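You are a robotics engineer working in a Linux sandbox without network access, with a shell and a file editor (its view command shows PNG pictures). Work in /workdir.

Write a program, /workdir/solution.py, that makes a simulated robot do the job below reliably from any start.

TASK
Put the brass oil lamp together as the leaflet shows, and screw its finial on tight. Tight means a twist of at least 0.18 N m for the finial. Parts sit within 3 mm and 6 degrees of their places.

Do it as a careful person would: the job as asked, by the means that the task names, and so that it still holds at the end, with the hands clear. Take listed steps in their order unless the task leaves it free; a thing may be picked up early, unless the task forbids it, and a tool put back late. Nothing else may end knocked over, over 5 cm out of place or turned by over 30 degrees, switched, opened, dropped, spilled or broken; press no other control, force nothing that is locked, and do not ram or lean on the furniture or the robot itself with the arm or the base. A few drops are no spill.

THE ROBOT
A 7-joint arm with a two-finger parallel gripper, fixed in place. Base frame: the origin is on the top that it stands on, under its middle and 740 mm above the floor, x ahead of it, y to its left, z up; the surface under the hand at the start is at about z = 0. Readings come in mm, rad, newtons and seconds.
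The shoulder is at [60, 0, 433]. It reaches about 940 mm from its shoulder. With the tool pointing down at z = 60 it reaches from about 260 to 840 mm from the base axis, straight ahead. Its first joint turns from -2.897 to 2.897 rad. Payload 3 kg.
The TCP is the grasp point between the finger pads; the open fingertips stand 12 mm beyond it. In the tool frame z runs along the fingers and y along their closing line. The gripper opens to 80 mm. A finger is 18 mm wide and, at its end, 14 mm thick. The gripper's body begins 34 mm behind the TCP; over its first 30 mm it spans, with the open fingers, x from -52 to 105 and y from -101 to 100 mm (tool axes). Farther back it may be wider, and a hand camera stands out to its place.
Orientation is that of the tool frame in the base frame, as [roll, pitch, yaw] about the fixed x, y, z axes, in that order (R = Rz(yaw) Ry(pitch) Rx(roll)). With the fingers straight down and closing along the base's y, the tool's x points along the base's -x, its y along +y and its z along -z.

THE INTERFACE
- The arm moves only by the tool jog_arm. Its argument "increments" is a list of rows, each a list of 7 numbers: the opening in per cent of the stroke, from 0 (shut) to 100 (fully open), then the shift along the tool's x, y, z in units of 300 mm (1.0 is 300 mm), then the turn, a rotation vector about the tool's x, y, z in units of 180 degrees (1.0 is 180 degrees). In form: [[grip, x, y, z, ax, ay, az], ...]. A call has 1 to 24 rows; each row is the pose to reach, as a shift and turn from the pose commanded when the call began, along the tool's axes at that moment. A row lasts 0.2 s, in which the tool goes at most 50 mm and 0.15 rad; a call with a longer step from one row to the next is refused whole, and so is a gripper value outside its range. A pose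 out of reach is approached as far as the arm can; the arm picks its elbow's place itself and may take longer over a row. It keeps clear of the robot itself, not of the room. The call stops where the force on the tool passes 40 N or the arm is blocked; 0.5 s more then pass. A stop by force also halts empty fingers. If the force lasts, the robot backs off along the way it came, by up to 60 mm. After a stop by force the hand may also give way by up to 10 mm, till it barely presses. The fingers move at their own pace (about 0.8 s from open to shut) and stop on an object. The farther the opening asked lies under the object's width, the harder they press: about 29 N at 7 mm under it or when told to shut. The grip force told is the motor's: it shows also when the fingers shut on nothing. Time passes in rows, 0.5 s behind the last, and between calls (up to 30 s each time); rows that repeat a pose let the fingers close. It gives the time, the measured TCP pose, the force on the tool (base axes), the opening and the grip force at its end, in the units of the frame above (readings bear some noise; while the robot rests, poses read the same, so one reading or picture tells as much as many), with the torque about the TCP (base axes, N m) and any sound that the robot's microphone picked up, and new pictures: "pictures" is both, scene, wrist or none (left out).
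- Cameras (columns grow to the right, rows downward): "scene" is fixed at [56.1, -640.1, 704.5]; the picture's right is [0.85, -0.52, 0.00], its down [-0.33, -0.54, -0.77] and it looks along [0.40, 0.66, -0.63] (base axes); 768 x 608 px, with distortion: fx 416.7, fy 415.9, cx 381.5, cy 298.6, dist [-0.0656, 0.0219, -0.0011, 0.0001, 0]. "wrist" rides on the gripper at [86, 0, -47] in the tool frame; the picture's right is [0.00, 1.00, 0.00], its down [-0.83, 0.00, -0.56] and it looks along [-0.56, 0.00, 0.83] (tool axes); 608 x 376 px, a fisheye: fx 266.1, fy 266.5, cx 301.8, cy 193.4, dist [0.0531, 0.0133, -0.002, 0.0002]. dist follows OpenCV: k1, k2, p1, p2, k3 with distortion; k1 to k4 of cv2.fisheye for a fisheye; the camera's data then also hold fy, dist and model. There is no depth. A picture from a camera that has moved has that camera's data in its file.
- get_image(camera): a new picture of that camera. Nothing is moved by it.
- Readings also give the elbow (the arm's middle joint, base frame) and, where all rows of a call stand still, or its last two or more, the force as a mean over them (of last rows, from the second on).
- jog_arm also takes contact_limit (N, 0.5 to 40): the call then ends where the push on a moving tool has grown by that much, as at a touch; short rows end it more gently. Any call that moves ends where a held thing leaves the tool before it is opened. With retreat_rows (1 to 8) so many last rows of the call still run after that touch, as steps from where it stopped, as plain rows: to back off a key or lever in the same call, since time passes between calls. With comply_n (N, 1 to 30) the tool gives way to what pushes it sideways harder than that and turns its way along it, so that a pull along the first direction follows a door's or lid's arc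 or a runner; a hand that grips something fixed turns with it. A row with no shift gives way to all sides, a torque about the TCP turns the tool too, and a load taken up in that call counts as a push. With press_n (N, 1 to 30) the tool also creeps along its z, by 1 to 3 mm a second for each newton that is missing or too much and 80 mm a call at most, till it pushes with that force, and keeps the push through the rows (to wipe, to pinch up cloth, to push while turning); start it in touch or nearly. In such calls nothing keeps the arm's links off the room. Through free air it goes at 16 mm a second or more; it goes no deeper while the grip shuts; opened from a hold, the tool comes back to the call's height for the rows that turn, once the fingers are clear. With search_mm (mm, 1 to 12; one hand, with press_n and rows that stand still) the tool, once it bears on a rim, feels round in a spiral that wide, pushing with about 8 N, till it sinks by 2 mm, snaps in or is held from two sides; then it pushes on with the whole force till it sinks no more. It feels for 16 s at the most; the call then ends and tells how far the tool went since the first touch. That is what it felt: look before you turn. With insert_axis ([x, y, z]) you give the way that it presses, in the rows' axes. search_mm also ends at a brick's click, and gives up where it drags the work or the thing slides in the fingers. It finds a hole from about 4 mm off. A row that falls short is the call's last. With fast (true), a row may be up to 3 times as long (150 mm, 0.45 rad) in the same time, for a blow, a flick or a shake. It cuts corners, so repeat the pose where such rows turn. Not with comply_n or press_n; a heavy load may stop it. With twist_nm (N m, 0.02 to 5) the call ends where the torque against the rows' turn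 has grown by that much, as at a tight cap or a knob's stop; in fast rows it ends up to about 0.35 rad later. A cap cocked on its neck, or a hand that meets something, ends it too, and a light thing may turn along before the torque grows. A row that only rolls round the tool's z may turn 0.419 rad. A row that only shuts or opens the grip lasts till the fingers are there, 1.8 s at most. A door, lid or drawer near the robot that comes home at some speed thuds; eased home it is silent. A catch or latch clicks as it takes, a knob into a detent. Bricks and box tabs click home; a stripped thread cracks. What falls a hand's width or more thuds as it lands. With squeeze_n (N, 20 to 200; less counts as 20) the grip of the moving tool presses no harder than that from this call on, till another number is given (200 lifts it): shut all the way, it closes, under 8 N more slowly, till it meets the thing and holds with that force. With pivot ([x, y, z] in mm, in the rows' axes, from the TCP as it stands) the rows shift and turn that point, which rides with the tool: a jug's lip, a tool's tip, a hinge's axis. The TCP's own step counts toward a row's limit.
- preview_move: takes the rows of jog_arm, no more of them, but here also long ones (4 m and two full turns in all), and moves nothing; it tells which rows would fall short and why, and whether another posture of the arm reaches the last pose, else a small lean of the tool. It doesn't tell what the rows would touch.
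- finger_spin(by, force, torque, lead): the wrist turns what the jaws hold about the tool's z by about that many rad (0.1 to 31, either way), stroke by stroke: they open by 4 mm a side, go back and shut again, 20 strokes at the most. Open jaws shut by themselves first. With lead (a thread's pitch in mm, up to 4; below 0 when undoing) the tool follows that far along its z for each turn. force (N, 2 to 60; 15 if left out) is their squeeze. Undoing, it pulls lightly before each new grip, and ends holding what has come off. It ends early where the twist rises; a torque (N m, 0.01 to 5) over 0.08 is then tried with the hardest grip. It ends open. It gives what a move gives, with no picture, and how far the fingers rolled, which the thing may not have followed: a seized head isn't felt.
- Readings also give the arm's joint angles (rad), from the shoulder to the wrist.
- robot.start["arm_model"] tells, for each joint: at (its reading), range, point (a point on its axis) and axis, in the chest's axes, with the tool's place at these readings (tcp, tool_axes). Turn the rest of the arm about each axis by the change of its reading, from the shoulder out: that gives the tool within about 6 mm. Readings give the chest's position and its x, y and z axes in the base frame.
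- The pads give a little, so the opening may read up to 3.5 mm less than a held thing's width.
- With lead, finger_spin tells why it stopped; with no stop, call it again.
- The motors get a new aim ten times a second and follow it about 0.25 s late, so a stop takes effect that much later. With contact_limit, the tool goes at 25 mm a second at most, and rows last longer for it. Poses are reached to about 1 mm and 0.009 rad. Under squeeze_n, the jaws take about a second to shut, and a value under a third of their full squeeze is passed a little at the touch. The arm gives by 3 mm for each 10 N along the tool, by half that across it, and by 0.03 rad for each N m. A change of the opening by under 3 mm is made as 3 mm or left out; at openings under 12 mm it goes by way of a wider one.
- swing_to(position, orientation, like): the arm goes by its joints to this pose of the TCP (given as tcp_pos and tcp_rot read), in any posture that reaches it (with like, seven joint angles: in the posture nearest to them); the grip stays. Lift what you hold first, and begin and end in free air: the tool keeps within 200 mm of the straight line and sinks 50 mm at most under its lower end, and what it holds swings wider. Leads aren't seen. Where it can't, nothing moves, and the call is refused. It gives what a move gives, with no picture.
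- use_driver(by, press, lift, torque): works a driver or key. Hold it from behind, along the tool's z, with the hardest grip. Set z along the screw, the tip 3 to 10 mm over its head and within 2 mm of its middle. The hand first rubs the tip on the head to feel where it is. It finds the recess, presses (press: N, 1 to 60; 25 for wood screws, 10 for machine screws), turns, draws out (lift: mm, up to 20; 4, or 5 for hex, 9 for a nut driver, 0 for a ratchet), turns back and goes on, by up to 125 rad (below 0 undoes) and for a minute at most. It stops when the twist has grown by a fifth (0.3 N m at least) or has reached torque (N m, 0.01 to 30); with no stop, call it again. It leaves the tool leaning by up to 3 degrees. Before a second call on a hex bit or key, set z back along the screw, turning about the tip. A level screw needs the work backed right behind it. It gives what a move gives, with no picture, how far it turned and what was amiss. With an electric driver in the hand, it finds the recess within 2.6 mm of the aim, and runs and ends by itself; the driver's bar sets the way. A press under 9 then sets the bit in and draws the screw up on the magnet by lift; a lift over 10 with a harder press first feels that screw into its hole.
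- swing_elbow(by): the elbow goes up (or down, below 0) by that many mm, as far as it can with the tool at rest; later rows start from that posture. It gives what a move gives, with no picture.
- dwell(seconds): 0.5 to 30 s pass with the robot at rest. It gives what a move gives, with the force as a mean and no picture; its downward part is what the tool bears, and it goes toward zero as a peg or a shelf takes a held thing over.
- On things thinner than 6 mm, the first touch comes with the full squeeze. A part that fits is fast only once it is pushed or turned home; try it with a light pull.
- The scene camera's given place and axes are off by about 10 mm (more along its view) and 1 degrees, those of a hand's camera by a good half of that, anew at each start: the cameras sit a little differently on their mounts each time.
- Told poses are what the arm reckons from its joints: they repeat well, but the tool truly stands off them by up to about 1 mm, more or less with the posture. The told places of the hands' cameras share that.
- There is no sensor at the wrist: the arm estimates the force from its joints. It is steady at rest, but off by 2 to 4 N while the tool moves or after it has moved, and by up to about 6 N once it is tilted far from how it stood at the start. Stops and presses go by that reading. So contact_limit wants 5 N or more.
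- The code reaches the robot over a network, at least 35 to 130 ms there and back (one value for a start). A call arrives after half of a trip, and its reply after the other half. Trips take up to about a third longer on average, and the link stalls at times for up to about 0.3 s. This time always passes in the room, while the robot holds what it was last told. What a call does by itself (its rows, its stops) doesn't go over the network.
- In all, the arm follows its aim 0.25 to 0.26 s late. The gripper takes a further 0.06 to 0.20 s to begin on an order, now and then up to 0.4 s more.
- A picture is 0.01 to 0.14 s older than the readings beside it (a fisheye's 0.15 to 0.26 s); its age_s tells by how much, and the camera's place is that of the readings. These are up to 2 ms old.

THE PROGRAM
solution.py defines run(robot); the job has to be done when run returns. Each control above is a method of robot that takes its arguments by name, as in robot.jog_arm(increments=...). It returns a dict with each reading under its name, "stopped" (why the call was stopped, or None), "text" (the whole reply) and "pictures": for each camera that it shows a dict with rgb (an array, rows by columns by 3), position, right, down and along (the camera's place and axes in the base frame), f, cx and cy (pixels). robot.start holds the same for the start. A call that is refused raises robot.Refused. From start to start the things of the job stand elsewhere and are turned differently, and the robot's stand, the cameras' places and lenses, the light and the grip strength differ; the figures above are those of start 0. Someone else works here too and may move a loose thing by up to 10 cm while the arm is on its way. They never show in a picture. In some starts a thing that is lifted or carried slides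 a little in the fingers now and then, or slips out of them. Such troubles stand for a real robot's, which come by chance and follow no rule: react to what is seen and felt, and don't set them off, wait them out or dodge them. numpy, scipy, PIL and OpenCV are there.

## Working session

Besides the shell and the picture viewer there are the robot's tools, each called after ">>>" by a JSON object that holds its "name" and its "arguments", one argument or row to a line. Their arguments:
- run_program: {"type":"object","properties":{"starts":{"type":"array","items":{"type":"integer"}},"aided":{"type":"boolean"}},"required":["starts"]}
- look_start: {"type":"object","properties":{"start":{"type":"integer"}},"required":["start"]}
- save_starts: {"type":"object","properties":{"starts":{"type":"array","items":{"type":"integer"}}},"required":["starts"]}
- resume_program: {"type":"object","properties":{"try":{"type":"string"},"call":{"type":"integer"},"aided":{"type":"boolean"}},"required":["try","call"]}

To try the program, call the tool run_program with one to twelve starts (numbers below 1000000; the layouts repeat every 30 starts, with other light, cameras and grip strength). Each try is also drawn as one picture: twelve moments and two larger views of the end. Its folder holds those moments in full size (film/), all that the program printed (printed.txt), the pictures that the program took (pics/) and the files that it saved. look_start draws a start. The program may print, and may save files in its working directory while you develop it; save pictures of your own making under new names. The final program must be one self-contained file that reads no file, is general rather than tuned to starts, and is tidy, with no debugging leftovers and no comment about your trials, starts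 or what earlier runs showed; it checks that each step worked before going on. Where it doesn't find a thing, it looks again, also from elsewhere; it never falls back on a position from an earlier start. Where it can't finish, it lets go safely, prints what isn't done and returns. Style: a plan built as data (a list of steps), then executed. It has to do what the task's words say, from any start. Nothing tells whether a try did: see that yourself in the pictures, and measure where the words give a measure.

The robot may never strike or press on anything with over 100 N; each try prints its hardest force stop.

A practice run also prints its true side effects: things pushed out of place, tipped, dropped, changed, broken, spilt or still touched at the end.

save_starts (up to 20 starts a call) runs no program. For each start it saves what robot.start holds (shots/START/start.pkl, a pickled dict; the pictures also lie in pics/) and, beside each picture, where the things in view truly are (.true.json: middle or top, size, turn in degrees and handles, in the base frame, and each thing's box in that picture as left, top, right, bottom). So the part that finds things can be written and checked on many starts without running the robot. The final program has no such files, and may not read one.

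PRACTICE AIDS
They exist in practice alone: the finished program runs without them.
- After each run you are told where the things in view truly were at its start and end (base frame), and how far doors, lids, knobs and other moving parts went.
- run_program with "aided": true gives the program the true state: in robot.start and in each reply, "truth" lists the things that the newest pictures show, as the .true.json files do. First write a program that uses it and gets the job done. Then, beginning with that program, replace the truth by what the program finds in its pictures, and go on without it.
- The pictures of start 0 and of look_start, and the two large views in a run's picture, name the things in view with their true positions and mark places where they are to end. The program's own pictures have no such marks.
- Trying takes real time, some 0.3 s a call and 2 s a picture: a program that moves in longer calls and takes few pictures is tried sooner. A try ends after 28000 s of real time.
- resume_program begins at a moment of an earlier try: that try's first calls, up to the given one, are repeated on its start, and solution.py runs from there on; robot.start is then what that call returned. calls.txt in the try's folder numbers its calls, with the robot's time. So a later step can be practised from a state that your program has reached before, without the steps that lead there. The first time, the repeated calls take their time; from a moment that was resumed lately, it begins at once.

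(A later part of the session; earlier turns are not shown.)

```bash
cd /workdir && cat src/a_head.py src/b_body.py src/c_parts.py
```

```text
"""Puts the brass oil lamp together and screws its finial tight.

The wrist camera finds the parts by fitting their turned outlines to the brass that it sees against the table.
Each part is gripped with the hand leaning out of the rod's way, measured in the fingers, lowered over the rod
and let go; a look from the side checks that it sits in its place. The finial is stood up, spun down its thread
and tightened by feel. PLAN, at the end, lists the steps with their checks. Lengths are in mm, angles in rad.
"""
from bisect import insort
from contextlib import suppress
from functools import cached_property
from itertools import islice, pairwise, takewhile
from typing import Callable, NamedTuple

import cv2
import numpy as np
from scipy import ndimage
from scipy.optimize import least_squares, linear_sum_assignment
from scipy.spatial import ConvexHull
from scipy.spatial.transform import Rotation


# ---------------------------------------------------------------- geometry

UP = np.array([0.0, 0.0, 1.0])


def unit(v):
    return v / np.linalg.norm(v, axis=-1, keepdims=True)


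def heading(angle):
    return np.array([np.cos(angle), np.sin(angle), 0.0])


def square_to(axis):
    """Two unit vectors square to an axis and to each other."""
    u = unit(np.cross(axis, [0.6, 0.48, 0.64] if abs(axis @ [0.6, 0.48, 0.64]) < 0.9 else UP))
    return u, np.cross(axis, u)


def spin(vector):
    return Rotation.from_rotvec(vector).as_matrix()


def rotvec(matrix):
    return Rotation.from_matrix(matrix).as_rotvec()


def wrap(angle):
    return (angle + np.pi) % (2 * np.pi) - np.pi


def hand_down(azimuth, tilt=0.0):
    """Tool axes with the camera toward azimuth; a tilt over 0 raises the camera."""
    x = heading(azimuth)
    return np.column_stack([x, np.cross(-UP, x), -UP]) @ spin([0, tilt, 0])


class Pose(NamedTuple):
    p: np.ndarray
    R: np.ndarray

    def shifted(self, shift):
        return Pose(self.p + shift, self.R)

    def at_height(self, z):
        return Pose(np.array([self.p[0], self.p[1], z]), self.R)

    def rolled(self, angle):
        return Pose(self.p, self.R @ spin([0, 0, angle]))

    def is_like(self, other, shift=70.0, turn=0.6):
        return np.linalg.norm(self.p - other.p) < shift and np.linalg.norm(rotvec(self.R.T @ other.R)) < turn

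    def between(self, other, step, turn_step):
        """Evenly spaced poses after this one, up to the other."""
        shift, turn = other.p - self.p, rotvec(self.R.T @ other.R)
        n = max(1, int(np.ceil(max(np.linalg.norm(shift) / step, np.linalg.norm(turn) / turn_step))))
        return [Pose(self.p + shift * k / n, self.R @ spin(turn * k / n)) for k in range(1, n + 1)]


# ---------------------------------------------------------------- the arm's model

SHOULDER = np.array([60.0, 0.0, 433.0])
LINKS = [(0, 0, 0), (0, 0, -1), (0, 316, 1), (82.5, 0, 1), (-82.5, 384, -1), (0, 0, 1), (88, 0, 1)]
JOINT_SIGN = np.array([1, 1, 1, -1, 1, -1, 1])
JOINT_ZERO = np.array([0, 0, 0, 0, 0, np.pi, np.pi])
JOINT_LOW = np.array([-2.86, -1.72, -2.86, 0.52, -2.86, -0.57, -3.64])
JOINT_HIGH = np.array([2.86, 1.72, 2.86, 3.01, 2.86, 3.12, 2.07])
JOINT_SPARE = np.array([0.2, 0.2, 0.2, 0.08, 0.2, 0.2, 0.2])
TOOL_LENGTH = 207.1


def bearing_of(point):
    return np.arctan2(point[1], point[0] - SHOULDER[0])


def link_frames(q):
    """The frames of the seven links and of the tool, as 4 x 4 matrices."""
    frame = np.eye(4)
    frame[:3, 3] = SHOULDER
    frames = []
    for (a, d, quarter), angle in zip(LINKS, JOINT_SIGN * q + JOINT_ZERO):
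        c, s, flat = np.cos(angle), np.sin(angle), 1 - abs(quarter)
        frame = frame @ np.array([[c, -s, 0, a],
                                  [s * flat, c * flat, -quarter, -d * quarter],
                                  [s * quarter, c * quarter, flat, d * flat],
                                  [0, 0, 0, 1]])
        frames.append(frame)
    tool = frame.copy()
    tool[:3, 3] += TOOL_LENGTH * frame[:3, 2]
    return np.array(frames + [tool])


def tool_pose(q):
    frame = link_frames(q)[7]
    return Pose(frame[:3, 3], frame[:3, :3])


def solve_joints(pose, q):
    """Joint angles near q for a pose, kept off their limits; None if there are none."""
    q = np.array(q, float)
    for k in range(24):
        frames = link_frames(q)
        p, R = frames[7, :3, 3], frames[7, :3, :3]
        error = np.r_[(pose.p - p) / 300, rotvec(pose.R @ R.T)]
        axes = frames[:7, :3, 2] * JOINT_SIGN[:, None]
        jacobian = np.hstack([np.cross(axes, p - frames[:7, :3, 3]) / 300, axes]).T
        left, gains, right = np.linalg.svd(jacobian)
        push = np.clip(q, JOINT_LOW + JOINT_SPARE, JOINT_HIGH - JOINT_SPARE) - q
        idle = right[6]
        slide = np.clip(idle @ push / (idle ** 2 @ (push != 0) + 0.01), -0.25, 0.25) if k < 16 else 0.0
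        if np.abs(error).max() < 2e-3 and abs(slide) < 0.02:
            return q if np.all((q > JOINT_LOW + 0.06) & (q < JOINT_HIGH - 0.06)) else None
        step = right[:6].T @ (left.T @ error * gains / (gains ** 2 + 1e-4))
        q += step * min(1.0, 0.4 / max(np.abs(step).max(), 1e-9)) + slide * idle
    return None


def postures(pose):
    """Joint angles for a pose: with the elbow up, with it out to either side, and with the wrist turned over."""
    wrist = pose.p - TOOL_LENGTH * pose.R[:, 2] - SHOULDER
    bearing = np.clip(np.arctan2(wrist[1], wrist[0]), -2.6, 2.6)
    azimuth = np.arctan2(pose.R[1, 1], pose.R[0, 1]) + np.pi / 2
    high = wrist[2] > -80 and np.linalg.norm(wrist) < 400
    elbow = np.array([-1.0, -0.6, 1.1, 2.9, 0.9, 0.7, -0.6] if high else [0.8, 0.7, -0.8, 2.6, 1.5, 0.1, -1.5])
    turned = np.array([0, 0.7, 0, 2.2, 2.6, 0.1, -2.6])
    mirror = np.array([-1, 1, -1, 1, -1, 1, -1])
    for seed in ([0, 0.7, 0, 2.2, 0, 0.1, 0], elbow, elbow * mirror, turned, turned * mirror):
        roll = wrap(bearing + np.pi - azimuth + seed[6] + 0.79) - 0.79
        q = solve_joints(pose, [bearing + seed[0], *seed[1:6], roll])
        if q is not None:
            yield q


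def strain(q):
    """How close a posture comes to the joints' limits; 0 is well inside them."""
    return np.sum(np.maximum(0.65 - np.minimum(q - JOINT_LOW, JOINT_HIGH - q), 0) ** 2)


def box_points(x, y, z, spacing=14.0):
    """Points on the faces of a box, as spheres without a radius."""
    lines = [np.linspace(a, b, int(np.ceil((b - a) / spacing)) + 1) for a, b in (x, y, z)]
    grid = np.stack(np.meshgrid(*lines), -1).reshape(-1, 3)
    outer = np.any((grid == grid.min(0)) | (grid == grid.max(0)), axis=1)
    return np.c_[grid[outer], np.zeros(outer.sum())]


HAND = np.vstack([
    box_points((-21, 21), (-102, 102), (-76, -35)),
    box_points((-32, 32), (-104, 104), (-110, -76)),
    box_points((-53, -31), (-17, 17), (-84, -45)),
    box_points((-32, 32), (-90, -40), (-138, -108)),
    [(93, y, -67, 18) for y in (-6, 6)],
    [(x, 0, -105 + 0.38 * x, 9) for x in (35, 48, 61, 74)],
    [(0, 0, z, 47) for z in (-140, -170, -200, -230)],
])
ARM_SPHERES = {
    2: [(0, 0, -100, 62), (60, 50, 0, 65)],
    3: [(0, 0, 50, 62), (-82, 95, 0, 62)],
    4: [(0, 0, 0, 56), (0, 45, 0, 56), (0, 80, 0, 54), (0, 75, -60, 45), (0, 60, -120, 48),
        (0, 25, -175, 56), (0, 0, -230, 60)],
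    5: [(45, 0, 0, 52)],
}


def finger_points(gap):
    finger = np.vstack([box_points((-9, 9), (gap / 2, gap / 2 + 14), (-6, 12), 7.0),
                        box_points((-10, 10), (gap / 2 + 6, gap / 2 + 26), (-35, -12), 10.0)])
    return np.vstack([finger, finger * [1, -1, 1, 1]])


def placed(spheres, R, p):
    spheres = np.asarray(spheres, float)
    return np.c_[spheres[:, :3] @ R.T + p, spheres[:, 3]]


def arm_spheres(q):
    frames = link_frames(q)
    return np.vstack([placed(s, frames[k, :3, :3], frames[k, :3, 3]) for k, s in ARM_SPHERES.items()])


# ---------------------------------------------------------------- obstacles

class Post(NamedTuple):
    """An upright cylinder that the robot keeps a margin from."""
    xy: tuple
    radius: float
    top: float
    margin: float
    bottom: float = -50.0

    def distance(self, points):
        out = np.hypot(*(points[:, :2] - self.xy).T) - self.radius
        over = np.maximum(points[:, 2] - self.top, self.bottom - points[:, 2])
        return np.where((out > 0) & (over > 0), np.hypot(out, over), np.maximum(out, over))


class Block(NamedTuple):
    """A convex body, given by its faces, that the robot keeps a margin from."""
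    normals: np.ndarray
    offsets: np.ndarray
    margin: float

    def distance(self, points):
        return (points @ self.normals.T - self.offsets).max(axis=1)


def room_left(spheres, obstacles):
    """The least distance beyond the margins; below 0 is too close."""
    return min((o.distance(spheres[:, :3]) - spheres[:, 3]).min() - o.margin for o in obstacles)


STAND = [
    Block(np.vstack([np.eye(3), -np.eye(3)]), np.array([152, 222, 100, 200, 122, -68]), 5.0),
    Post((0, 0), 95, 70, 5.0),
    Post(SHOULDER[:2], 72, 300, 10.0, bottom=100),
    Post((0, 0), 105, 190, 10.0, bottom=100),
    Post(SHOULDER[:2], 105, 480, 10.0, bottom=300),
    Post((-165, 185), 45, 2000, 25.0),
]


# ---------------------------------------------------------------- the lamp's parts

class Part:
    """A turned part. outline: (height, radius) corners from its bottom to its top.

    width is what the fingers close on, play how much wider they open round it,
    and toe how far over its bottom their tips may reach.
    """

    def __init__(self, name, outline, width=0.0, toe=1.5):
        self.name, self.width, self.toe = name, width, toe
        self.outline = np.array(outline, float)
        self.height, self.radius = self.outline.max(axis=0)
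        self.play = 12 if width < 2 * self.radius else 16
        self.belly = self.outline[self.outline[:, 1] == self.radius, 0].mean()
        heights = np.linspace(0, self.height, 100)
        self.balance = np.average(heights, weights=np.interp(heights, *self.outline.T) ** 2)
        self.tipping = np.arctan2(self.outline[0, 1], self.balance)

    @cached_property
    def rests(self):
        """The ways in which it can rest on the table, upright first."""
        centre = np.array([self.balance, 0])
        corners = np.vstack([self.outline, self.outline * [1, -1]])
        corners = corners[ConvexHull(corners).vertices]
        rests = []
        for a, b in zip(corners, np.roll(corners, -1, axis=0)):
            along = unit(b - a)
            down = np.array([along[1], -along[0]])
            if down[1] >= 0 and a @ along < centre @ along < b @ along and np.linalg.norm(b - a) > 2:
                rests.append(Rest(self, np.arccos(-down[0]), (a - [self.height / 2, 0]) @ down))
        even = np.allclose(self.outline, self.outline[::-1] * [-1, 1] + [self.height, 0])
        return sorted((rest for rest in rests if rest.lean < 1.6 or not even), key=lambda rest: rest.lean)


class Rest(NamedTuple):
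    """A way of resting: the lean of the part's axis from upright, and the height of its middle."""
    part: Part
    lean: float
    height: float

    @property
    def doubt(self):
        """What speaks against this rest unseen: a flat part seldom turns over, and looks much the same if it has."""
        return 0.3 * (self.lean > 3 and self.part.radius > 1.5 * self.part.height)

    def at(self, x, y, azimuth=0.0):
        axis = np.sin(self.lean) * heading(azimuth) + np.cos(self.lean) * UP
        return Body(self.part, np.array([x, y, self.height]) - axis * self.part.height / 2, axis)


FOOT = Part("foot", [(0, 60), (5, 60), (11.3, 51.2), (32, 20)])
BELL = Part("bell", [(0, 20), (6, 20), (13, 12.3), (18, 10.5)], 40)
VASE = Part("vase", [(0, 12), (8, 18), (11.5, 18), (23, 11), (30, 10)], 36)
DISC = Part("disc", [(0, 23), (6.5, 23), (10.5, 14), (12, 5)], 46)
SPOOL = Part("spool", [(0, 12), (2.5, 12), (5, 8), (19, 8), (21.5, 12), (24, 12)], 24)
LARGE_DISH = Part("large dish", [(0, 23), (11.3, 52), (15, 52), (15, 11), (26, 11)], 22, toe=10.5)
BALL = Part("ball", [(0, 9.8), (8.5, 15), (11.5, 15), (20, 9.8)], 30)
SMALL_DISH = Part("small dish", [(0, 15), (7.4, 36), (10.5, 36), (10.5, 11), (22, 11)], 22, toe=12)
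CONE = Part("cone", [(0, 11), (6, 15), (12, 15)], 30)
FINIAL = Part("finial", [(0, 10), (3, 10), (7, 13.5), (16.5, 13.5), (37, 2.7), (44, 1.3)], 27, toe=6)
STACK = [BELL, VASE, DISC, SPOOL, LARGE_DISH, BALL, SMALL_DISH, CONE]
ROD = Part("rod", [(0, 2.5), (207, 2.5)])
BORE = 3.5
TIP = 2.35


def seat_of(part):
    """The height of a part's bottom on the finished lamp."""
    order = [FOOT] + STACK + [FINIAL]
    return sum(lower.height for lower in order[:order.index(part)])


class Body(NamedTuple):
    """A part at a place: the middle of its bottom face, and its axis."""
    part: Part
    base: np.ndarray
    axis: np.ndarray = UP

    @property
    def middle(self):
        return self.base + self.axis * self.part.height / 2

    @property
    def top(self):
        return self.base + self.axis * self.part.height

    @property
    def is_upright(self):
        return self.axis[2] > 0.99

    def shifted(self, shift):
        return Body(self.part, self.base + shift, self.axis)

    def seen_from(self, pose):
        return Body(self.part, pose.R.T @ (self.base - pose.p), pose.R.T @ self.axis)

    def carried_by(self, pose):
        return Body(self.part, pose.R @ self.base + pose.p, pose.R @ self.axis)

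    def rings(self, count):
        """Points round each corner of the outline."""
        u, v = square_to(self.axis)
        angles = np.linspace(0, 2 * np.pi, count, endpoint=False)[:, None]
        heights, radii = self.part.outline.T[..., None, None]
        return self.base + heights * self.axis + radii * (np.cos(angles) * u + np.sin(angles) * v)

    def slices(self):
        """Convex pieces, as points, that make up the body; they are short, for a lens that bends lines."""
        rings = self.rings(24)
        for a, b in zip(rings, rings[1:]):
            steps = np.linspace(a, b, int(np.linalg.norm(a[0] - b[0]) / 40) + 2)
            yield from map(np.vstack, zip(steps, steps[1:]))

    def points(self):
        return self.rings(16).reshape(-1, 3)

    def spheres(self):
        return np.pad(self.points(), ((0, 0), (0, 1)))

    def posts(self, margin):
        """Upright cylinders that hold the body: its wide part and what stands over that."""
        points = self.points()
        spread = np.hypot(*(points - self.middle)[:, :2].T)
        shoulder = points[spread > 0.7 * spread.max(), 2].max()
        over = spread[points[:, 2] >= shoulder + 1]
        posts = [Post(self.middle[:2], spread.max(), shoulder, margin, points[:, 2].min())]
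        if len(over):
            posts.append(Post(self.middle[:2], over.max() + 3, points[:, 2].max(), margin, shoulder))
        return posts


def leaflet_blocks(x, y, facing):
    """The slanted leaflet, whose lower edge has its middle at x, y: the whole of it, and its upper part."""
    back = -heading(facing)
    side, slope = np.cross(UP, back), unit(134 * UP - 265 * back)
    normals = np.array([slope, side, -side, UP, back, -back, -UP])
    return [Block(normals, normals @ [x, y, 0] + [0, 210, 210, 265, 193, 0, -bottom], 14.0)
            for bottom in (-50, 120)]


def wall_blocks(x, y, facing):
    """The wall through x, y, and the window frame that stands out of it."""
    normals = np.array([heading(facing), -UP])
    return [Block(normals[:1], normals[:1] @ [x, y, 0], 14.0), Block(normals, normals @ [x, y, 310] + [50, 0], 12.0)]
```

```bash
cd /workdir && cat src/d_see.py src/e_arm.py
```

```text
# ---------------------------------------------------------------- reading pictures

TABLE_COLOUR = np.array([0.78, 1.0, 0.87])
EDGE_INSET = 0.2


def sample(image, pixels):
    """Values of a one-channel image between its pixels."""
    return ndimage.map_coordinates(image, [pixels[..., 1], pixels[..., 0]], order=1, mode="nearest")


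def is_green(rgb):
    r, g, b = np.moveaxis(rgb, -1, 0)
    return (r < 0.92 * g) & (r > 0.6 * g) & (b > 0.72 * g) & (b < 1.05 * g) & (g > 12)


def circle(centre, axis, radius, count):
    u, v = square_to(axis)
    angles = np.linspace(0, 2 * np.pi, count, endpoint=False)[:, None]
    return centre + radius * (np.cos(angles) * u + np.sin(angles) * v)


def thinned(points, count):
    return points[::len(points) // count + 1]


class Blob(NamedTuple):
    """A brass patch: points on its outline, and which of them border on the table."""
    edge: np.ndarray
    on_table: np.ndarray

    def lobes(self):
        """The nearly closed stretches of the outline between its notches, as they show where things touch."""
        count, notches = len(self.edge), []
        corners = np.sort(cv2.convexHull(self.edge.astype(np.float32), returnPoints=False)[:, 0])
        for a, b in pairwise([*corners, corners[0] + count]):
            bay = self.edge[np.arange(a, b + 1) % count] - self.edge[a]
            depths = np.abs(bay @ [bay[-1, 1], -bay[-1, 0]])
            if depths.max() > 2.5 * np.hypot(*bay[-1]):
                notches.append(a + depths.argmax())
        for a, b in pairwise(notches + [first + count for first in notches[:1]]):
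            stretch = np.arange(a + 2, b - 1) % count
            if len(stretch) > 25 and np.linalg.norm(self.edge[stretch[0]] - self.edge[stretch[-1]]) < 0.45 * len(stretch):
                yield Blob(self.edge[stretch], self.on_table[stretch])


class View:
    """A picture, sorted by colour, and the camera that took it."""

    def __init__(self, picture, tool=None, opening=0.0):
        self.tool, self.opening = tool, opening
        self.camera = Pose(np.array(picture["position"], float),
                           np.column_stack([picture[axis] for axis in ("right", "down", "along")]))
        self.focus = np.array([picture["f"], picture["fy"]])
        self.centre = np.array([picture["cx"], picture["cy"]])
        self.fisheye, self.dist = picture["model"] == "fisheye", picture["dist"]
        self.rgb = picture["rgb"]
        self.size = np.array(self.rgb.shape[1::-1])

        rgb = cv2.GaussianBlur(self.rgb.astype(np.float32), (0, 0), 0.7)
        glare = np.minimum(rgb[..., 0], rgb[..., 1]) > 225
        smooth = cv2.GaussianBlur(rgb, (0, 0), 1.0)
        green = is_green(smooth)
        if green.mean() > 0.03:
            table = np.median(smooth[green], axis=0)
            gain = (TABLE_COLOUR * table[1] / table).astype(np.float32)
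            rgb, smooth = rgb * gain, smooth * gain
        r, g, b = np.moveaxis(rgb, -1, 0)
        yellow = r - 0.9 * b
        purity = yellow / (r + g + b + 12)
        brass = (((purity > 0.16) | (yellow > 60)) & (g > 0.4 * r) & (r > 0.72 * g)
                 & (b < 0.68 * g + 0.2 * (g - 150).clip(0)))
        brass = ndimage.binary_opening(brass, np.ones((2, 2)))
        glare &= ndimage.binary_dilation(brass, iterations=8)
        self.brass = brass | glare
        self.green = is_green(smooth)
        self.light = r + g
        self.paper = ~self.green & (smooth.min(axis=2) > 1.15 * np.median(g[green] if green.any() else g))
        self.blobs = self.trace([np.where(glare, 0.25, purity), np.where(glare, 120, yellow)])

    def mount_at(self, mount):
        self.camera = Pose(self.tool.p + self.tool.R @ mount.p, self.tool.R @ mount.R)

    def project(self, points):
        x, y, z = np.moveaxis((points - self.camera.p) @ self.camera.R, -1, 0)
        k = self.dist
        if self.fisheye:
            radius = np.hypot(x, y) + 1e-9
            angle = np.minimum(np.arctan2(radius, z), 1.8)
            scale = angle * np.polyval([*k[3::-1], 1], angle ** 2) / radius
        else:
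            depth = np.maximum(z, 0.5 * np.hypot(x, y)) + 1e-9
            scale = np.polyval([k[1], k[0], 1], (x * x + y * y) / depth ** 2) / depth
        return np.stack([x * scale, y * scale], axis=-1) * self.focus + self.centre

    def on_level(self, pixels, height):
        """Where the rays through these pixels meet a level plane."""
        flat = (pixels - self.centre) / self.focus
        bent = np.linalg.norm(flat, axis=-1, keepdims=True) + 1e-9
        plain = bent
        for _ in range(6):
            plain = bent / np.polyval([*(self.dist[3::-1] if self.fisheye else self.dist[1::-1]), 1], plain ** 2)
        angle = plain if self.fisheye else np.arctan(plain)
        rays = np.concatenate([flat / bent * np.sin(angle), np.cos(angle)], axis=-1) @ self.camera.R.T
        return self.camera.p + rays * (self.camera.p[2] - height) / np.maximum(-rays[..., 2:], 1e-3)

    def distance_to(self, point):
        return np.linalg.norm(point - self.camera.p)

    def lookup(self, image, pixels):
        """An image's values at the nearest pixels; 0 outside it."""
        column, row = np.moveaxis(np.clip(pixels.round().astype(int), 0, self.size - 1), -1, 0)
        return image[row, column] * np.all((pixels >= 0) & (pixels < self.size), axis=-1)

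    def cover(self, shapes, margin=0):
        """The pixels covered by convex shapes, each given by points in the room."""
        mask = np.zeros(self.size[::-1], np.uint8)
        for points in shapes:
            cv2.fillConvexPoly(mask, cv2.convexHull((16 * self.project(points)).astype(np.int32)), 1, shift=4)
        return cv2.dilate(mask, cv2.getStructuringElement(cv2.MORPH_ELLIPSE, (2 * margin + 1,) * 2)) > 0

    def silhouette(self, bodies, margin=0):
        return self.cover([piece for body in bodies for piece in body.slices()], margin)

    def unhidden(self, bodies=()):
        """The pixels that are taken up neither by the lens's rim, nor the hand, nor these bodies."""
        half = self.opening / 2
        boxes = [box_points((-21, 21), (y, y + 26), (-40, -35)) for y in range(-104, 104, 26)]
        for side in ([1, 1, 1, 1], [1, -1, 1, 1]):
            boxes += [box_points((-10, 10), (half - 1, half + 15), (-8, 13.5)) * side,
                      box_points((-11, 11), (half + 2, half + 28), (-35, -8)) * side]
        mask = np.zeros(self.size[::-1], np.uint8)
        cv2.circle(mask, tuple(int(v) for v in self.centre), 300, 1, -1)
        cv2.rectangle(mask, (0, 0), tuple(int(v) for v in self.size - 1), 0, 6)
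        hand = self.cover(placed(box, self.tool.R, self.tool.p)[:, :3] for box in boxes)
        return (mask > 0) & ~hand & ~self.silhouette(bodies, 3)

    def trace(self, images):
        """The brass patches, their borders moved to where each image is halfway between in and out."""
        blobs, steps = [], np.linspace(-2.4, 2.4, 25)
        for contour in cv2.findContours(self.brass.astype(np.uint8), cv2.RETR_EXTERNAL, cv2.CHAIN_APPROX_NONE)[0]:
            if cv2.contourArea(contour) < 25:
                continue
            edge = contour[:, 0].astype(float)
            tangent = ndimage.gaussian_filter1d(edge, 2.0, axis=0, order=1, mode="wrap")
            outward = unit(np.c_[-tangent[:, 1], tangent[:, 0]] + 1e-9)
            for image in images:
                values = sample(image, edge[:, None] + steps[:, None] * outward[:, None])
                inner, outer = values[:, 1:5].mean(axis=1, keepdims=True), values[:, -3:].mean(axis=1, keepdims=True)
                share = np.clip((values - outer) / np.maximum(inner - outer, 1e-3), 0, 1)
                share[:, :3] = 1
                edge = edge + (0.2 * share.sum(axis=1, keepdims=True) - 2.5) * outward
            on_table = self.lookup(self.green, edge + 3.5 * outward) | self.lookup(self.green, edge + 6 * outward)
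            blobs.append(Blob(edge + EDGE_INSET * outward, on_table))
        return blobs

    def round_spot(self, centre, axis, radius, reach, least=0.15):
        """The pixel at the middle of a small round face or hole, or None if none scores at least this well.

        It is looked for up to reach (mm) from centre, in the plane square to the axis.
        """
        step = 0.2
        line = np.arange(-reach - 2 * radius, reach + 2 * radius, step)
        u, v = square_to(axis)
        plane = centre + line[None, :, None] * u + line[:, None, None] * v
        pixels = self.project(plane).astype(np.float32)
        patch = cv2.remap(np.sqrt(self.rgb.astype(np.float32)), pixels, None, cv2.INTER_CUBIC,
                          borderMode=cv2.BORDER_REPLICATE)
        shown = self.lookup(np.ones(self.size[::-1]), pixels)
        dv, du = np.gradient(cv2.GaussianBlur(patch, (0, 0), 1.0), step, axis=(0, 1))
        grain = np.sum((du + 1j * dv) ** 2, axis=2) * shown
        grain /= np.abs(grain) + 4 * np.sqrt(np.abs(grain)) + 1
        span = np.arange(-int(1.8 * radius / step), int(1.8 * radius / step) + 1) * step
        offsets = span[None, :] + 1j * span[:, None]
        band = np.exp(-0.5 * ((np.abs(offsets) - radius) / 0.45) ** 2)
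        ring = band / band.sum() * np.exp(2j * np.angle(offsets))
        share = cv2.filter2D(shown, -1, np.abs(ring))
        score = cv2.filter2D(grain.real, -1, ring.real) + cv2.filter2D(grain.imag, -1, ring.imag)
        score /= np.maximum(share, 0.4)
        away = np.hypot(*np.meshgrid(line, line))
        best = np.argmax(np.where(away <= reach, score, 0))
        if score.flat[best] < least or share.flat[away.argmin()] < 0.2:
            return None
        patches = ndimage.label(score > 0.8 * score.flat[best])[0]
        weights = (patches == patches.flat[best]) * (score - 0.8 * score.flat[best])
        return self.project(np.tensordot(weights / weights.sum(), plane, 2))


def outline_distance(view, body, pixels):
    """How far (in pixels) each pixel lies outside the body's outline in a view; below 0 is inside."""
    rings = view.project(body.rings(40))
    distance = np.full(len(pixels), np.inf)
    for pair in zip(rings, rings[1:]):
        points = np.vstack(pair)
        hull = points[cv2.convexHull(points.astype(np.float32), returnPoints=False)[:, 0]]
        sides = np.diff(hull, axis=0, append=hull[:1])
        normals = sides[:, ::-1] * [1, -1] / (np.hypot(*sides.T)[:, None] + 1e-12)
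        distance = np.minimum(distance, (pixels @ normals.T - np.sum(normals * hull, axis=1)).max(axis=1))
    return distance


def settle(misfit, count, rounds=8):
    """The few numbers that bring misfit(numbers) to 0, with little heed for outliers."""
    numbers = np.zeros(count)
    for k in range(rounds):
        errors = misfit(numbers)
        slopes = np.column_stack([(misfit(numbers + 0.05 * e) - errors) / 0.05 for e in np.eye(count)])
        weighted = slopes.T / (1 + (errors / max(1.0, 6 * 0.5 ** k)) ** 2)
        step = -np.linalg.solve(weighted @ slopes + 0.05 * np.eye(count), weighted @ errors)
        numbers += np.clip(step, -8, 8)
        if k >= 2 and np.abs(step).max() < 0.05:
            break
    return numbers


class Fit(NamedTuple):
    """A body laid over a brass patch; a cost below 0 speaks for it."""
    body: Body
    cost: float


def fit_rest(view, edge, rest, scale_doubt):
    """The place and turn in which a part, resting in this way, best explains an outline.

    scale_doubt is the share by which things may look too large or too small in the view.
    """
    turning = 0.1 < rest.lean < 3.0
    pixels_per_mm = view.focus[0] / view.distance_to(view.on_level(edge.mean(axis=0), rest.height))
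    tolerance = 0.8 + scale_doubt * rest.part.radius * pixels_per_mm

    def middle_of(pixels):
        return view.on_level((pixels.min(axis=0) + pixels.max(axis=0)) / 2, rest.height)[:2]

    def guess(azimuth):
        seen = middle_of(edge)
        place = 2 * seen - middle_of(view.project(rest.at(*seen, azimuth).points()))
        return np.abs(outline_distance(view, rest.at(*place, azimuth), edge)).mean(), *place, azimuth

    def fitted(start):
        def body(numbers):
            return rest.at(*(start[:2] + numbers[:2]), start[2] + numbers[2] / 20 if turning else 0.0)

        found = body(settle(lambda numbers: outline_distance(view, body(numbers), edge), 3 if turning else 2))
        misfit = np.log1p((outline_distance(view, found, edge) / tolerance) ** 2).mean()
        return Fit(found, min(misfit + bore_doubt(view, found) + rest.doubt - 1.5, 1.0))

    guesses = np.array(sorted(map(guess, np.arange(12) * np.pi / 6 if turning else [0.0])))
    if guesses[0, 0] > tolerance + 0.7 + 2.5 * pixels_per_mm:
        return Fit(rest.at(*guesses[0, 1:]), 1.0)
    return min(map(fitted, guesses[:3, 1:]), key=lambda fit: fit.cost)


def bore_doubt(view, body):
    """From 0, if the bore shows dark on the face that looks at the camera, to 0.8 if it does not."""
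    facing = unit(view.camera.p - body.middle) @ body.axis
    if abs(facing) < 0.45 or body.part is FOOT or (body.part is FINIAL and facing > 0):
        return 0.5
    mouth = body.top if facing > 0 else body.base
    inside, around = (sample(view.light, view.project(circle(mouth, body.axis, r, 12))).mean() for r in (1.8, 6.0))
    return 0.8 * min(inside / around, 1.0)


def edge_near(view, body, unhidden, within):
    """The points between brass and table that lie within some pixels of a body's outline."""
    edge = np.vstack([np.zeros((0, 2))] + [blob.edge[blob.on_table] for blob in view.blobs])
    edge = edge[view.lookup(unhidden & view.silhouette([body], within + 1), edge)]
    return thinned(edge[np.abs(outline_distance(view, body, edge)) < within], 90)


ON_TABLE = (3, 3, 0, 0, 0, 3)
IN_HAND = (3, 1, 3, 0, 0, 0)
ASKEW = (3, 1, 3, 0.5, 1.5, 0)


def fit_close(view, unhidden, body, slack):
    """A body, refined by its outline and bore in a close view; None if the view does not bear it out.

    slack tells how freely six numbers may change: its shifts across and along the fingers' closing line
    and up, its leans about the first two of these, and the pixels by which its outline looks inset.
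    """
    bore = None
    if body.part is not FINIAL and unit(view.camera.p - body.top) @ body.axis > 0.6:
        bore = view.round_spot(body.top, body.axis, BORE - 0.1, 8, 0.22)
    slack, numbers = np.array(slack) + 1e-3, np.zeros(6)
    closing = view.tool.R[:, 1]
    ways = np.array([np.cross(closing, UP), closing, UP])

    def moved(by):
        axis = unit(body.axis + np.cross(by[3:5] @ ways[:2], body.axis) / 40)
        return Body(body.part, body.middle + by[:3] @ ways - axis * body.part.height / 2, axis)

    def misfit(change):
        by = numbers + slack * change
        found = moved(by)
        aside = [] if bore is None else np.tile(view.project(found.top) - bore, 16)
        return np.r_[outline_distance(view, found, edge) + by[5], aside, np.tile(by / slack, 2)]

    for within in (20, 6, 3):
        edge = edge_near(view, moved(numbers), unhidden, within)
        numbers = numbers + slack * settle(misfit, 6)
    errors = misfit(np.zeros(6))[:len(edge)]
    return moved(numbers) if np.sum(np.abs(errors) < 1.2) > max(20, 0.6 * len(edge)) else None


def bare_share(view, body, unhidden):
    """The share of a body's place in which the view shows the bare table; 0 if the place is hidden."""
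    if view.distance_to(body.middle) > 700:
        return 0.0
    place = view.silhouette([body])
    seen = place & unhidden
    return view.green[seen].mean() if seen.sum() > max(30, 0.25 * place.sum()) else 0.0


# ---------------------------------------------------------------- moving the arm

TIGHT = 0.25  # N m; the finial needs 0.18, and the arm's reading of it is coarse
STROKE = 0.5  # rad


class Failure(Exception):
    """A step that did not work, with the reason."""


class OutOfReach(Failure):
    """A move for which no pose is in reach and clear."""


class GiveUp(Exception):
    """A state from which the job cannot go on."""


class Arm:
    """The robot, moved by poses in the base frame."""

    def __init__(self, robot):
        self.robot, self.reply = robot, robot.start
        self.opening = 80.0
        self.calls_left = 1500

    @property
    def pose(self):
        return Pose(np.array(self.reply["tcp_pos"], float),
                    Rotation.from_euler("xyz", self.reply["tcp_rot"]).as_matrix())

    @property
    def joints(self):
        return np.array(self.reply["joint angles"], float)

    @property
    def gap(self):
        return self.reply["finger_gap"]

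    def call(self, control, **arguments):
        self.calls_left -= 1
        if self.calls_left == 0:
            raise GiveUp("the job takes too many moves")
        try:
            self.reply = getattr(self.robot, control)(**arguments)
        except self.robot.Refused as refusal:
            raise OutOfReach(f"{control} was refused: {refusal}") from refusal
        return self.reply

    def rows(self, poses):
        here = self.pose
        return [[float(v) for v in (self.opening / 0.8, *(here.R.T @ (to.p - here.p) / 300),
                                    *(rotvec(here.R.T @ to.R) / np.pi))] for to in poses]

    def follow(self, poses, **options):
        """Runs through the poses; tells whether it got to the last."""
        for first in range(0, len(poses), 23):
            batch = poses[first:first + 23]
            self.call("jog_arm", increments=self.rows(batch + batch[-1:]), pictures="none", **options)
            if self.reply["stopped"] or not self.pose.is_like(batch[-1], 4.0, 0.04):
                return False
        return True

    def line(self, goal, step=35.0, **options):
        return self.follow(self.pose.between(goal, step, step / 300), **options)

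    def reaches(self, poses):
        """Asks the robot whether it can run through these poses from where it is."""
        try:
            return "would fall short" not in self.robot.preview_move(increments=self.rows(poses))["text"]
        except self.robot.Refused:
            return False

    def set_opening(self, opening, **options):
        self.opening = float(np.clip(opening, 0, 80))
        self.follow([self.pose], **options)

    def swing(self, q, halvings=2):
        """Goes by the joints to a posture, in shorter stages if the robot asks for it; tells whether it got there."""
        goal = tool_pose(q)
        try:
            self.call("swing_to", position=goal.p.tolist(), like=[float(v) for v in q],
                      orientation=Rotation.from_matrix(goal.R).as_euler("xyz").tolist())
        except OutOfReach:
            if halvings == 0:
                raise
            return self.swing((self.joints + q) / 2, halvings - 1) and self.swing(q, halvings - 1)
        return not self.reply["stopped"] and self.pose.is_like(goal, 8.0, 0.06)

    def feel_for_hole(self):
        """Presses lightly downward and feels round in a spiral, till what is held sinks."""
        self.call("jog_arm", increments=self.rows([self.pose] * 3), pictures="none",
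                  press_n=5, search_mm=4, insert_axis=(-self.pose.R[2]).tolist())

    def turn_in(self, angle, opening):
        """Spins what is between the fingers down its thread and lets it go; tells whether the twist got tight."""
        stopped = self.call("finger_spin", by=angle, lead=1.0, force=15, torque=TIGHT)["stopped"]
        self.set_opening(opening)
        if stopped and "twist" not in stopped and "too hard" not in stopped:
            raise Failure(f"the spinning was cut short: {stopped}")
        return bool(stopped)

    def wrench(self, place, opening, **options):
        """One short stroke with a grip that slips before the thread could strip; tells whether it was stopped."""
        upright = Pose(place, hand_down(np.arctan2(self.pose.R[1, 0], self.pose.R[0, 0])))
        self.line(upright.rolled(np.clip(self.joints[6] - STROKE, -2.6, 0.6) - self.joints[6]))
        self.set_opening(0, squeeze_n=34)
        stopped, gap = not self.line(self.pose.rolled(STROKE), **options), self.gap
        self.set_opening(opening)
        if gap < opening / 2:
            raise Failure("the fingers lost their hold in a tightening stroke")
        return stopped

    def picture(self):
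        self.call("jog_arm", increments=self.rows([self.pose]), pictures="wrist")
        return self.reply["pictures"]["wrist"]


# ---------------------------------------------------------------- planning the moves

TABLE = Block(UP[None], np.zeros(1), 1.0)


def hand_spheres(opening, held=None):
    return np.vstack([HAND, finger_points(opening)] + ([] if held is None else [held.spheres()]))


def clearance(q, hand, obstacles):
    """The room left round the hand and the arm in one posture."""
    pose = tool_pose(q)
    return room_left(np.vstack([placed(hand, pose.R, pose.p), arm_spheres(q)]), obstacles)


class Station(NamedTuple):
    """Poses to be run through in straight lines, and the posture for the first."""
    poses: list
    q: np.ndarray
    cost: float


def is_clear(poses, hand, obstacles, least=0.0):
    """Whether the hand has room on straight lines through the poses."""
    path = poses[:1] + [p for a, b in zip(poses, poses[1:]) for p in a.between(b, 30, 0.3)]
    return all(room_left(placed(hand, p.R, p.p), obstacles) >= least for p in path[::-1])


def runs_through(poses, obstacles):
    """The ways, as lists of postures, in which the arm can run through the poses."""
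    for last in postures(poses[-1]):
        run = [last]
        for pose in poses[-2::-1]:
            run.insert(0, None if run[0] is None else solve_joints(pose, run[0]))
        if run[0] is not None and all(room_left(arm_spheres(q), obstacles) >= 0 for q in run):
            yield run


def stations(options, hand, obstacles, near):
    """The best few of the (poses, cost) options that are in reach and clear, each with another last pose."""
    found = []
    for poses, cost in sorted(options, key=lambda option: option[1]):
        if len(found) >= 10 and found[9].cost <= cost:
            break
        if any(station.poses[-1] is poses[-1] for station in found) or not is_clear(poses, hand, obstacles):
            continue
        for run in islice(runs_through(poses, obstacles), 1):
            effort = max(map(strain, run)) + 0.03 * run[-1][4] ** 2 + 0.005 * (run[0][6] - near[6]) ** 2
            insort(found, Station(poses, run[0], cost + effort), key=lambda station: station.cost)
    return found


def raised(q, height):
    """A posture like q with the tool at this height at least, and at an easy reach."""
    pose = tool_pose(q)
    if pose.p[2] >= height:
        return q
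    wrist = (pose.p - TOOL_LENGTH * pose.R[:, 2] - SHOULDER) * [1, 1, 0]
    reach = np.linalg.norm(wrist)
    outward = np.clip(np.clip(reach, 400, 620) - reach, pose.p[2] - height, height - pose.p[2])
    return solve_joints(pose.at_height(height).shifted(unit(wrist) * outward), q)


def joint_line(a, b):
    """Closely spaced postures from one to another."""
    return np.linspace(a, b, int(np.ceil(np.max(np.abs(b - a) * [2, 2, 2, 2, 1, 1, 0.6]) / 0.08)) + 1)


def stages(a, b, room):
    """Postures that lead on to b in swings that the robot takes.

    It strays from the line between two postures, the more the longer that is: with little room(q), stages are short.
    """
    shares = np.linspace(0, 1, 9)
    line = a + shares[:, None] * (b - a)
    places = np.array([tool_pose(q).p for q in line])
    bend = np.linalg.norm(places - np.linspace(places[0], places[-1], len(line)), axis=1).max()
    strays = 280 * shares * (1 - shares) * np.max(np.abs(b - a) * [1, 1, 1, 1, 0.5, 0.5, 0.1])
    if (bend < 140 and places[:, 2].min() > places[[0, -1], 2].min() - 30
            and all(stray < 10 or stray < 10 + room(q) for q, stray in zip(line, strays))):
        return [] if np.array_equal(a, b) else [b]
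    return stages(a, (a + b) / 2, room) + stages((a + b) / 2, b, room)


def detour(start, goal, is_free):
    """Postures from one to another with free lines between them, found by growing a tree from either end."""
    def furthest(a, b):
        return [a, *takewhile(is_free, joint_line(a, b)[1:])][-1]

    chance = np.random.default_rng()
    trees = [[[start]], [[goal]]]
    for _ in range(1000):
        aim = np.clip(chance.normal(start + chance.random() * (goal - start), 0.5), JOINT_LOW + 0.1, JOINT_HIGH - 0.1)
        for tree in trees:
            branch = min(tree, key=lambda branch: np.linalg.norm(branch[-1] - aim))
            aim = furthest(branch[-1], aim)
            tree.append(branch + [aim])
        if np.allclose(trees[0][-1][-1], aim):
            path = trees[0][-1] + trees[1][-1][-2::-1]
            path, short = path if path[0] is start else path[::-1], [start]
            while len(path) > 1:
                path = path[next((k for k in range(len(path) - 1, 1, -1)
                                  if np.allclose(furthest(path[0], path[k]), path[k])), 1):]
                short.append(path[0])
            return short
        trees.reverse()
    raise OutOfReach("no clear way leads there")


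def route(start, goal, hand, obstacles):
    """Postures that lead from one to another: straight, over the top, or else by a detour that does not stray far."""
    least = min(0.0, clearance(start, hand, obstacles), clearance(goal, hand, obstacles)) - 1
    right, left = sorted(bearing_of(tool_pose(q).p) for q in (start, goal))

    def room(q):
        return clearance(q, hand, obstacles) - least

    def is_free(q):
        p, R = tool_pose(q)
        return R[2, 2] < -0.2 and p[2] < 560 and right - 0.35 < bearing_of(p) < left + 0.35 and room(q) > 0

    for heights in [(0, 0), (130, 130), (0, 280), (280, 0), (280, 280), (350, 350), (440, 440)]:
        path = [start, raised(start, heights[0]), raised(goal, heights[1]), goal]
        if all(q is not None for q in path) and all(is_free(q) for leg in pairwise(path) for q in joint_line(*leg)):
            break
    else:
        path = detour(start, goal, is_free)
    return [q for leg in pairwise(path) for q in stages(*leg, room)]
```

```bash
cd /workdir && cat src/f_world.py
```

```text
# ---------------------------------------------------------------- knowing the table

class Sighting:
    """The outline of one thing in one view."""

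    def __init__(self, view, edge, scale_doubt):
        self.view, self.edge, self.scale_doubt, self.fits = view, thinned(edge, 60), scale_doubt, {}

    def fit(self, rest):
        if rest not in self.fits:
            self.fits[rest] = fit_rest(self.view, self.edge, rest, self.scale_doubt)
        return self.fits[rest]


class Thing:
    """Something of brass on the table, known by its sightings."""

    def __init__(self):
        self.sightings, self.body, self.rest = [], None, None

    def cost(self, rest):
        return sum(sighting.fit(rest).cost for sighting in self.sightings[-7:])

    def take_as(self, rest):
        self.rest = rest
        self.body = self.sightings[-1].fit(rest).body


class World:
    """What the wrist camera has shown: its own mount, the loose parts, the lamp and the leaflet."""

    def __init__(self, picture, tool):
        camera = View(picture).camera
        self.mount = self.told_mount = Pose(tool.R.T @ (camera.p - tool.p), tool.R.T @ camera.R)
        self.views, self.things, self.named, self.walls = [], [], {}, []
        self.rests = {part: part.rests[:1] for part in [FOOT] + STACK} | {FINIAL: FINIAL.rests}
        self.lamp, self.stacked = None, []
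        self.scale_doubt, self.caution = 0.05, 1.0

    def view(self, picture, tool, opening):
        view = View(picture, tool, opening)
        view.mount_at(self.mount)
        return view

    def lamp_bodies(self):
        if self.lamp is None:
            return []
        return [Body(ROD, self.lamp)] + [Body(p, self.lamp + seat_of(p) * UP) for p in [FOOT] + self.stacked]

    def bodies(self, without=None):
        """All that is known to stand on the table, but for one part (FOOT: the whole lamp)."""
        loose = [thing.body for thing in self.things if thing is not self.named.get(without)]
        return loose + ([] if without is FOOT else self.lamp_bodies())

    def obstacles(self, without=None):
        """What the robot keeps off, but for one part; the margins round what is low or brass go by the caution."""
        loose = [thing.body for thing in self.things if thing is not self.named.get(without)]
        posts = [post for body in loose for post in body.posts(3.0)]
        if without is not FOOT and self.lamp is not None:
            posts += [Post(self.lamp[:2], 45, 22, 3.0), Post(self.lamp[:2], 5, ROD.height, 10.0)]
            posts += [post for body in self.lamp_bodies()[1:] for post in body.posts(6.0)]
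        near = [o._replace(margin=o.margin * self.caution) for o in self.walls[:1] + STAND + posts]
        return [TABLE] + self.walls[1:] + near

    def is_free(self, spot):
        """Whether there is bare table round a spot, with room for the hand over it."""
        if room_left(np.array([[*spot[:2], 30, 50], [*spot[:2], 100, 110]]), self.obstacles()[1:]) < 0:
            return False
        ring = np.vstack([circle(spot, UP, radius, 12) for radius in (30, 70)])
        return np.any([view.lookup(view.green, view.project(ring)) for view in self.views], axis=0).all()

    def take_in(self, view, held=None):
        """Notes the things that a view shows whole, and forgets those in whose place it shows the table."""
        in_hand = [] if held is None else [held.carried_by(view.tool)]
        if self.lamp is not None:
            self.follow_lamp(view, view.unhidden(self.bodies(FOOT) + in_hand))
        unhidden = view.unhidden(self.lamp_bodies() + in_hand)
        self.things = [thing for thing in self.things if bare_share(view, thing.body, unhidden) < 0.6]
        for blob in view.blobs:
            if not self.note(view, blob, unhidden) and self.lamp is not None:
                for lobe in blob.lobes():
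                    self.note(view, lobe, unhidden)
        self.name_things()

    def note(self, view, blob, unhidden):
        """Adds an outline to the sightings of the thing at its place; tells whether a part at rest explains it."""
        rests = [rest for rests in self.rests.values() for rest in rests]
        if (not rests or blob.on_table.mean() < 0.7 or view.lookup(unhidden, blob.edge).mean() < 0.85
                or view.distance_to(view.on_level(blob.edge.mean(axis=0), 10)) > min(700, 2.2 * view.camera.p[2])):
            return False
        sighting = Sighting(view, blob.edge[blob.on_table], self.scale_doubt)
        rest = min(rests, key=lambda rest: sighting.fit(rest).cost)
        body, cost = sighting.fit(rest)
        if cost < 0:
            thing = next((t for t in self.things if np.linalg.norm(t.body.middle - body.middle) < 22), None)
            if thing is None:
                self.things.append(thing := Thing())
            thing.sightings.append(sighting)
            thing.take_as(rest)
        return cost < 0

    def refine(self, view, body):
        """A body on the table as a close view shows it; None if the view is too flat or does not bear it out."""
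        if unit(view.camera.p - body.middle)[2] < 0.45:
            return None
        return fit_close(view, view.unhidden(self.bodies(body.part)), body, ON_TABLE)

    def expect_anyhow(self, part):
        """From now on the part may be on the table in any of its rests."""
        self.rests[part] = part.rests

    def remove(self, part):
        """The part is no longer on the table."""
        self.things = [thing for thing in self.things if thing is not self.named.get(part)]
        self.named.pop(part, None)
        self.rests.pop(part, None)

    def follow_lamp(self, view, unhidden):
        """Finds the lamp anew if the view shows the table in a part of its place."""
        if bare_share(view, Body(FOOT, self.lamp), unhidden) < 0.08:
            return
        line = np.arange(-120, 121, 3.0)
        places = self.lamp + np.stack([*np.meshgrid(line, line), np.zeros((len(line),) * 2)], axis=-1).reshape(-1, 1, 3)
        inner, outer = (view.project(places + circle(z * UP, UP, r, 24)) for z, r in ((5, 56), (0, 65)))
        green, brass = view.green & unhidden, view.brass & unhidden
        scores = np.mean(view.lookup(brass, inner) - 2.0 * view.lookup(green, inner) + view.lookup(green, outer), 1)
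        best = places[scores > scores.max() - 0.03, 0].mean(axis=0)
        if scores.max() > 0.9 and np.linalg.norm(best - self.lamp) > 5:
            self.lamp = best

    def height_error(self, view, part):
        """How far over its seat a view from the side shows the part on the rod; None if it does not."""
        unhidden = view.unhidden([body for body in self.bodies() if body.part not in (ROD, part)])
        evidence = np.where(view.brass, 1.0, np.where(view.green, -1.0, -0.5)) * unhidden
        seated = Body(part, self.lamp + seat_of(part) * UP)
        errors = np.r_[np.arange(-6, 12, 0.5), np.arange(12, ROD.height - seat_of(part), 2.0)]
        shapes = (view.silhouette([seated.shifted(error * UP)]) & unhidden for error in errors)
        scores, areas = np.array([(evidence[shape].sum(), shape.sum()) for shape in shapes]).T
        best = np.argmax(scores)
        return errors[best] if scores[best] > max(40, 0.5 * areas[best]) else None

    def name_things(self):
        """Shares out the parts among the things, so that all sightings are best explained."""
        parts = list(self.rests)
        best = [[min(self.rests[part], key=thing.cost) for part in parts] for thing in self.things]
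        costs = np.array([[thing.cost(rest) for rest in rests] for thing, rests in zip(self.things, best)])
        self.named = {}
        for row, column in zip(*linear_sum_assignment(np.minimum(costs, 0).reshape(len(best), len(parts)))):
            if costs[row, column] < 0:
                self.things[row].take_as(best[row][column])
                self.named[parts[column]] = self.things[row]

    def calibrate(self, tips=()):
        """Finds the camera's mount with which the views agree best on where things are; gives their spread (pixels).

        tips: (view, pixel) where the rod's tip was seen.
        """
        things = list(self.named.values())
        marks = [(s.view, k, thing.rest.height, s.view.project(s.fit(thing.rest).body.middle))
                 for k, thing in enumerate(things) for s in thing.sightings if s.fit(thing.rest).cost < 0]
        marks += [(view, things.index(self.named[FOOT]), ROD.height, pixel) for view, pixel in tips] * 2

        def mount(numbers):
            return Pose(self.told_mount.p + numbers[:3], self.told_mount.R @ spin(numbers[3:6] / 500))

        def misfit(numbers):
            places = numbers[6:].reshape(-1, 2)
            for view in self.views:
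                view.mount_at(mount(numbers))
            errors = [view.project(np.r_[places[k], height]) - pixel for view, k, height, pixel in marks]
            return np.r_[np.ravel(errors), numbers[:6] / 15]

        guess = np.r_[np.zeros(6), np.ravel([thing.body.middle[:2] for thing in things])]
        for scale in (3.0, 0.4):
            result = least_squares(misfit, guess, loss="soft_l1", f_scale=scale, max_nfev=40)
            guess = result.x
        self.mount = mount(result.x)
        self.things, spread = [], np.median(np.abs(misfit(result.x)))
        for view in self.views:
            self.take_in(view)
        return spread

    def find_leaflet(self, bearing):
        """Finds the leaflet by its paper against the table; tells whether it is there."""
        inside = [(a, t) for a in np.linspace(-198, 198, 9) for t in (12, 60, 150)]
        inside += [(a, t) for a in (-198, 198) for t in (30, 90, 120)]
        outside = [(a, -12) for a in np.linspace(-198, 198, 17)]
        outside += [(a, t) for a in (-222, 222) for t in range(0, 121, 20)]
        across, along = np.array(inside + outside).T
        signs = np.r_[np.ones(len(inside)), -np.ones(len(outside))]
        behind, height = np.where(along > 0, 0.451, 1.0) * along, 0.892 * along.clip(0)
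        maps = [cv2.GaussianBlur((v.paper * 1.0 - v.green) * v.unhidden(), (0, 0), 4) for v in self.views]

        def scores(places):
            x, y, facing = places.T[..., None]
            c, s = np.cos(facing), np.sin(facing)
            points = np.stack([x - behind * c - across * s, y - behind * s + across * c, height + 0 * x], axis=-1)
            return np.mean([v.lookup(m, v.project(points)) for v, m in zip(self.views, maps)], axis=0) @ signs

        places = np.array([(*(SHOULDER + r * heading(b))[:2], b + np.pi + turn) for r in range(340, 800, 25)
                           for b in bearing + np.arange(-1.3, 1.3, 0.06) for turn in np.arange(-1.2, 1.21, 0.12)])
        steps = np.stack(np.meshgrid(*[np.linspace(-1, 1, 5)] * 3), axis=-1).reshape(-1, 3) * [24, 24, 0.12]
        for scale in (1, 0.5, 0.25, 0.12, 0):
            leaders = places[np.argsort(-scores(places))[:8]]
            places = (leaders[:, None] + scale * steps).reshape(-1, 3)
        if scores(leaders)[0] > 0.2 * len(signs):
            self.walls = leaflet_blocks(*leaders[0]) + wall_blocks(*self.table_edge(*leaders[0]))
        return bool(self.walls)

    def table_edge(self, x, y, facing):
        """A point on the table's edge behind the leaflet, and the way that the wall there faces."""
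        masks = [(view, view.green * 1.0, view.unhidden()) for view in self.views]

        def score(line):
            ahead = heading(line[2])
            points = np.r_[line[:2], 0] + np.linspace(-600, 600, 61)[:, None] * np.cross(UP, ahead)
            total = 0.0
            for view, green, unhidden in masks:
                pixels = view.project(points + np.array([4, 12, -4, -12])[:, None, None] * ahead)
                total += [1, 1, -1, -1] @ view.lookup(green, pixels) @ view.lookup(unhidden, pixels).all(axis=0)
            return total

        lines = [(*([x, y, 0] - distance * heading(facing))[:2], facing + turn)
                 for distance in range(195, 300, 5) for turn in sorted(np.linspace(-0.15, 0.15, 21), key=abs)]
        return max(lines, key=score)
```

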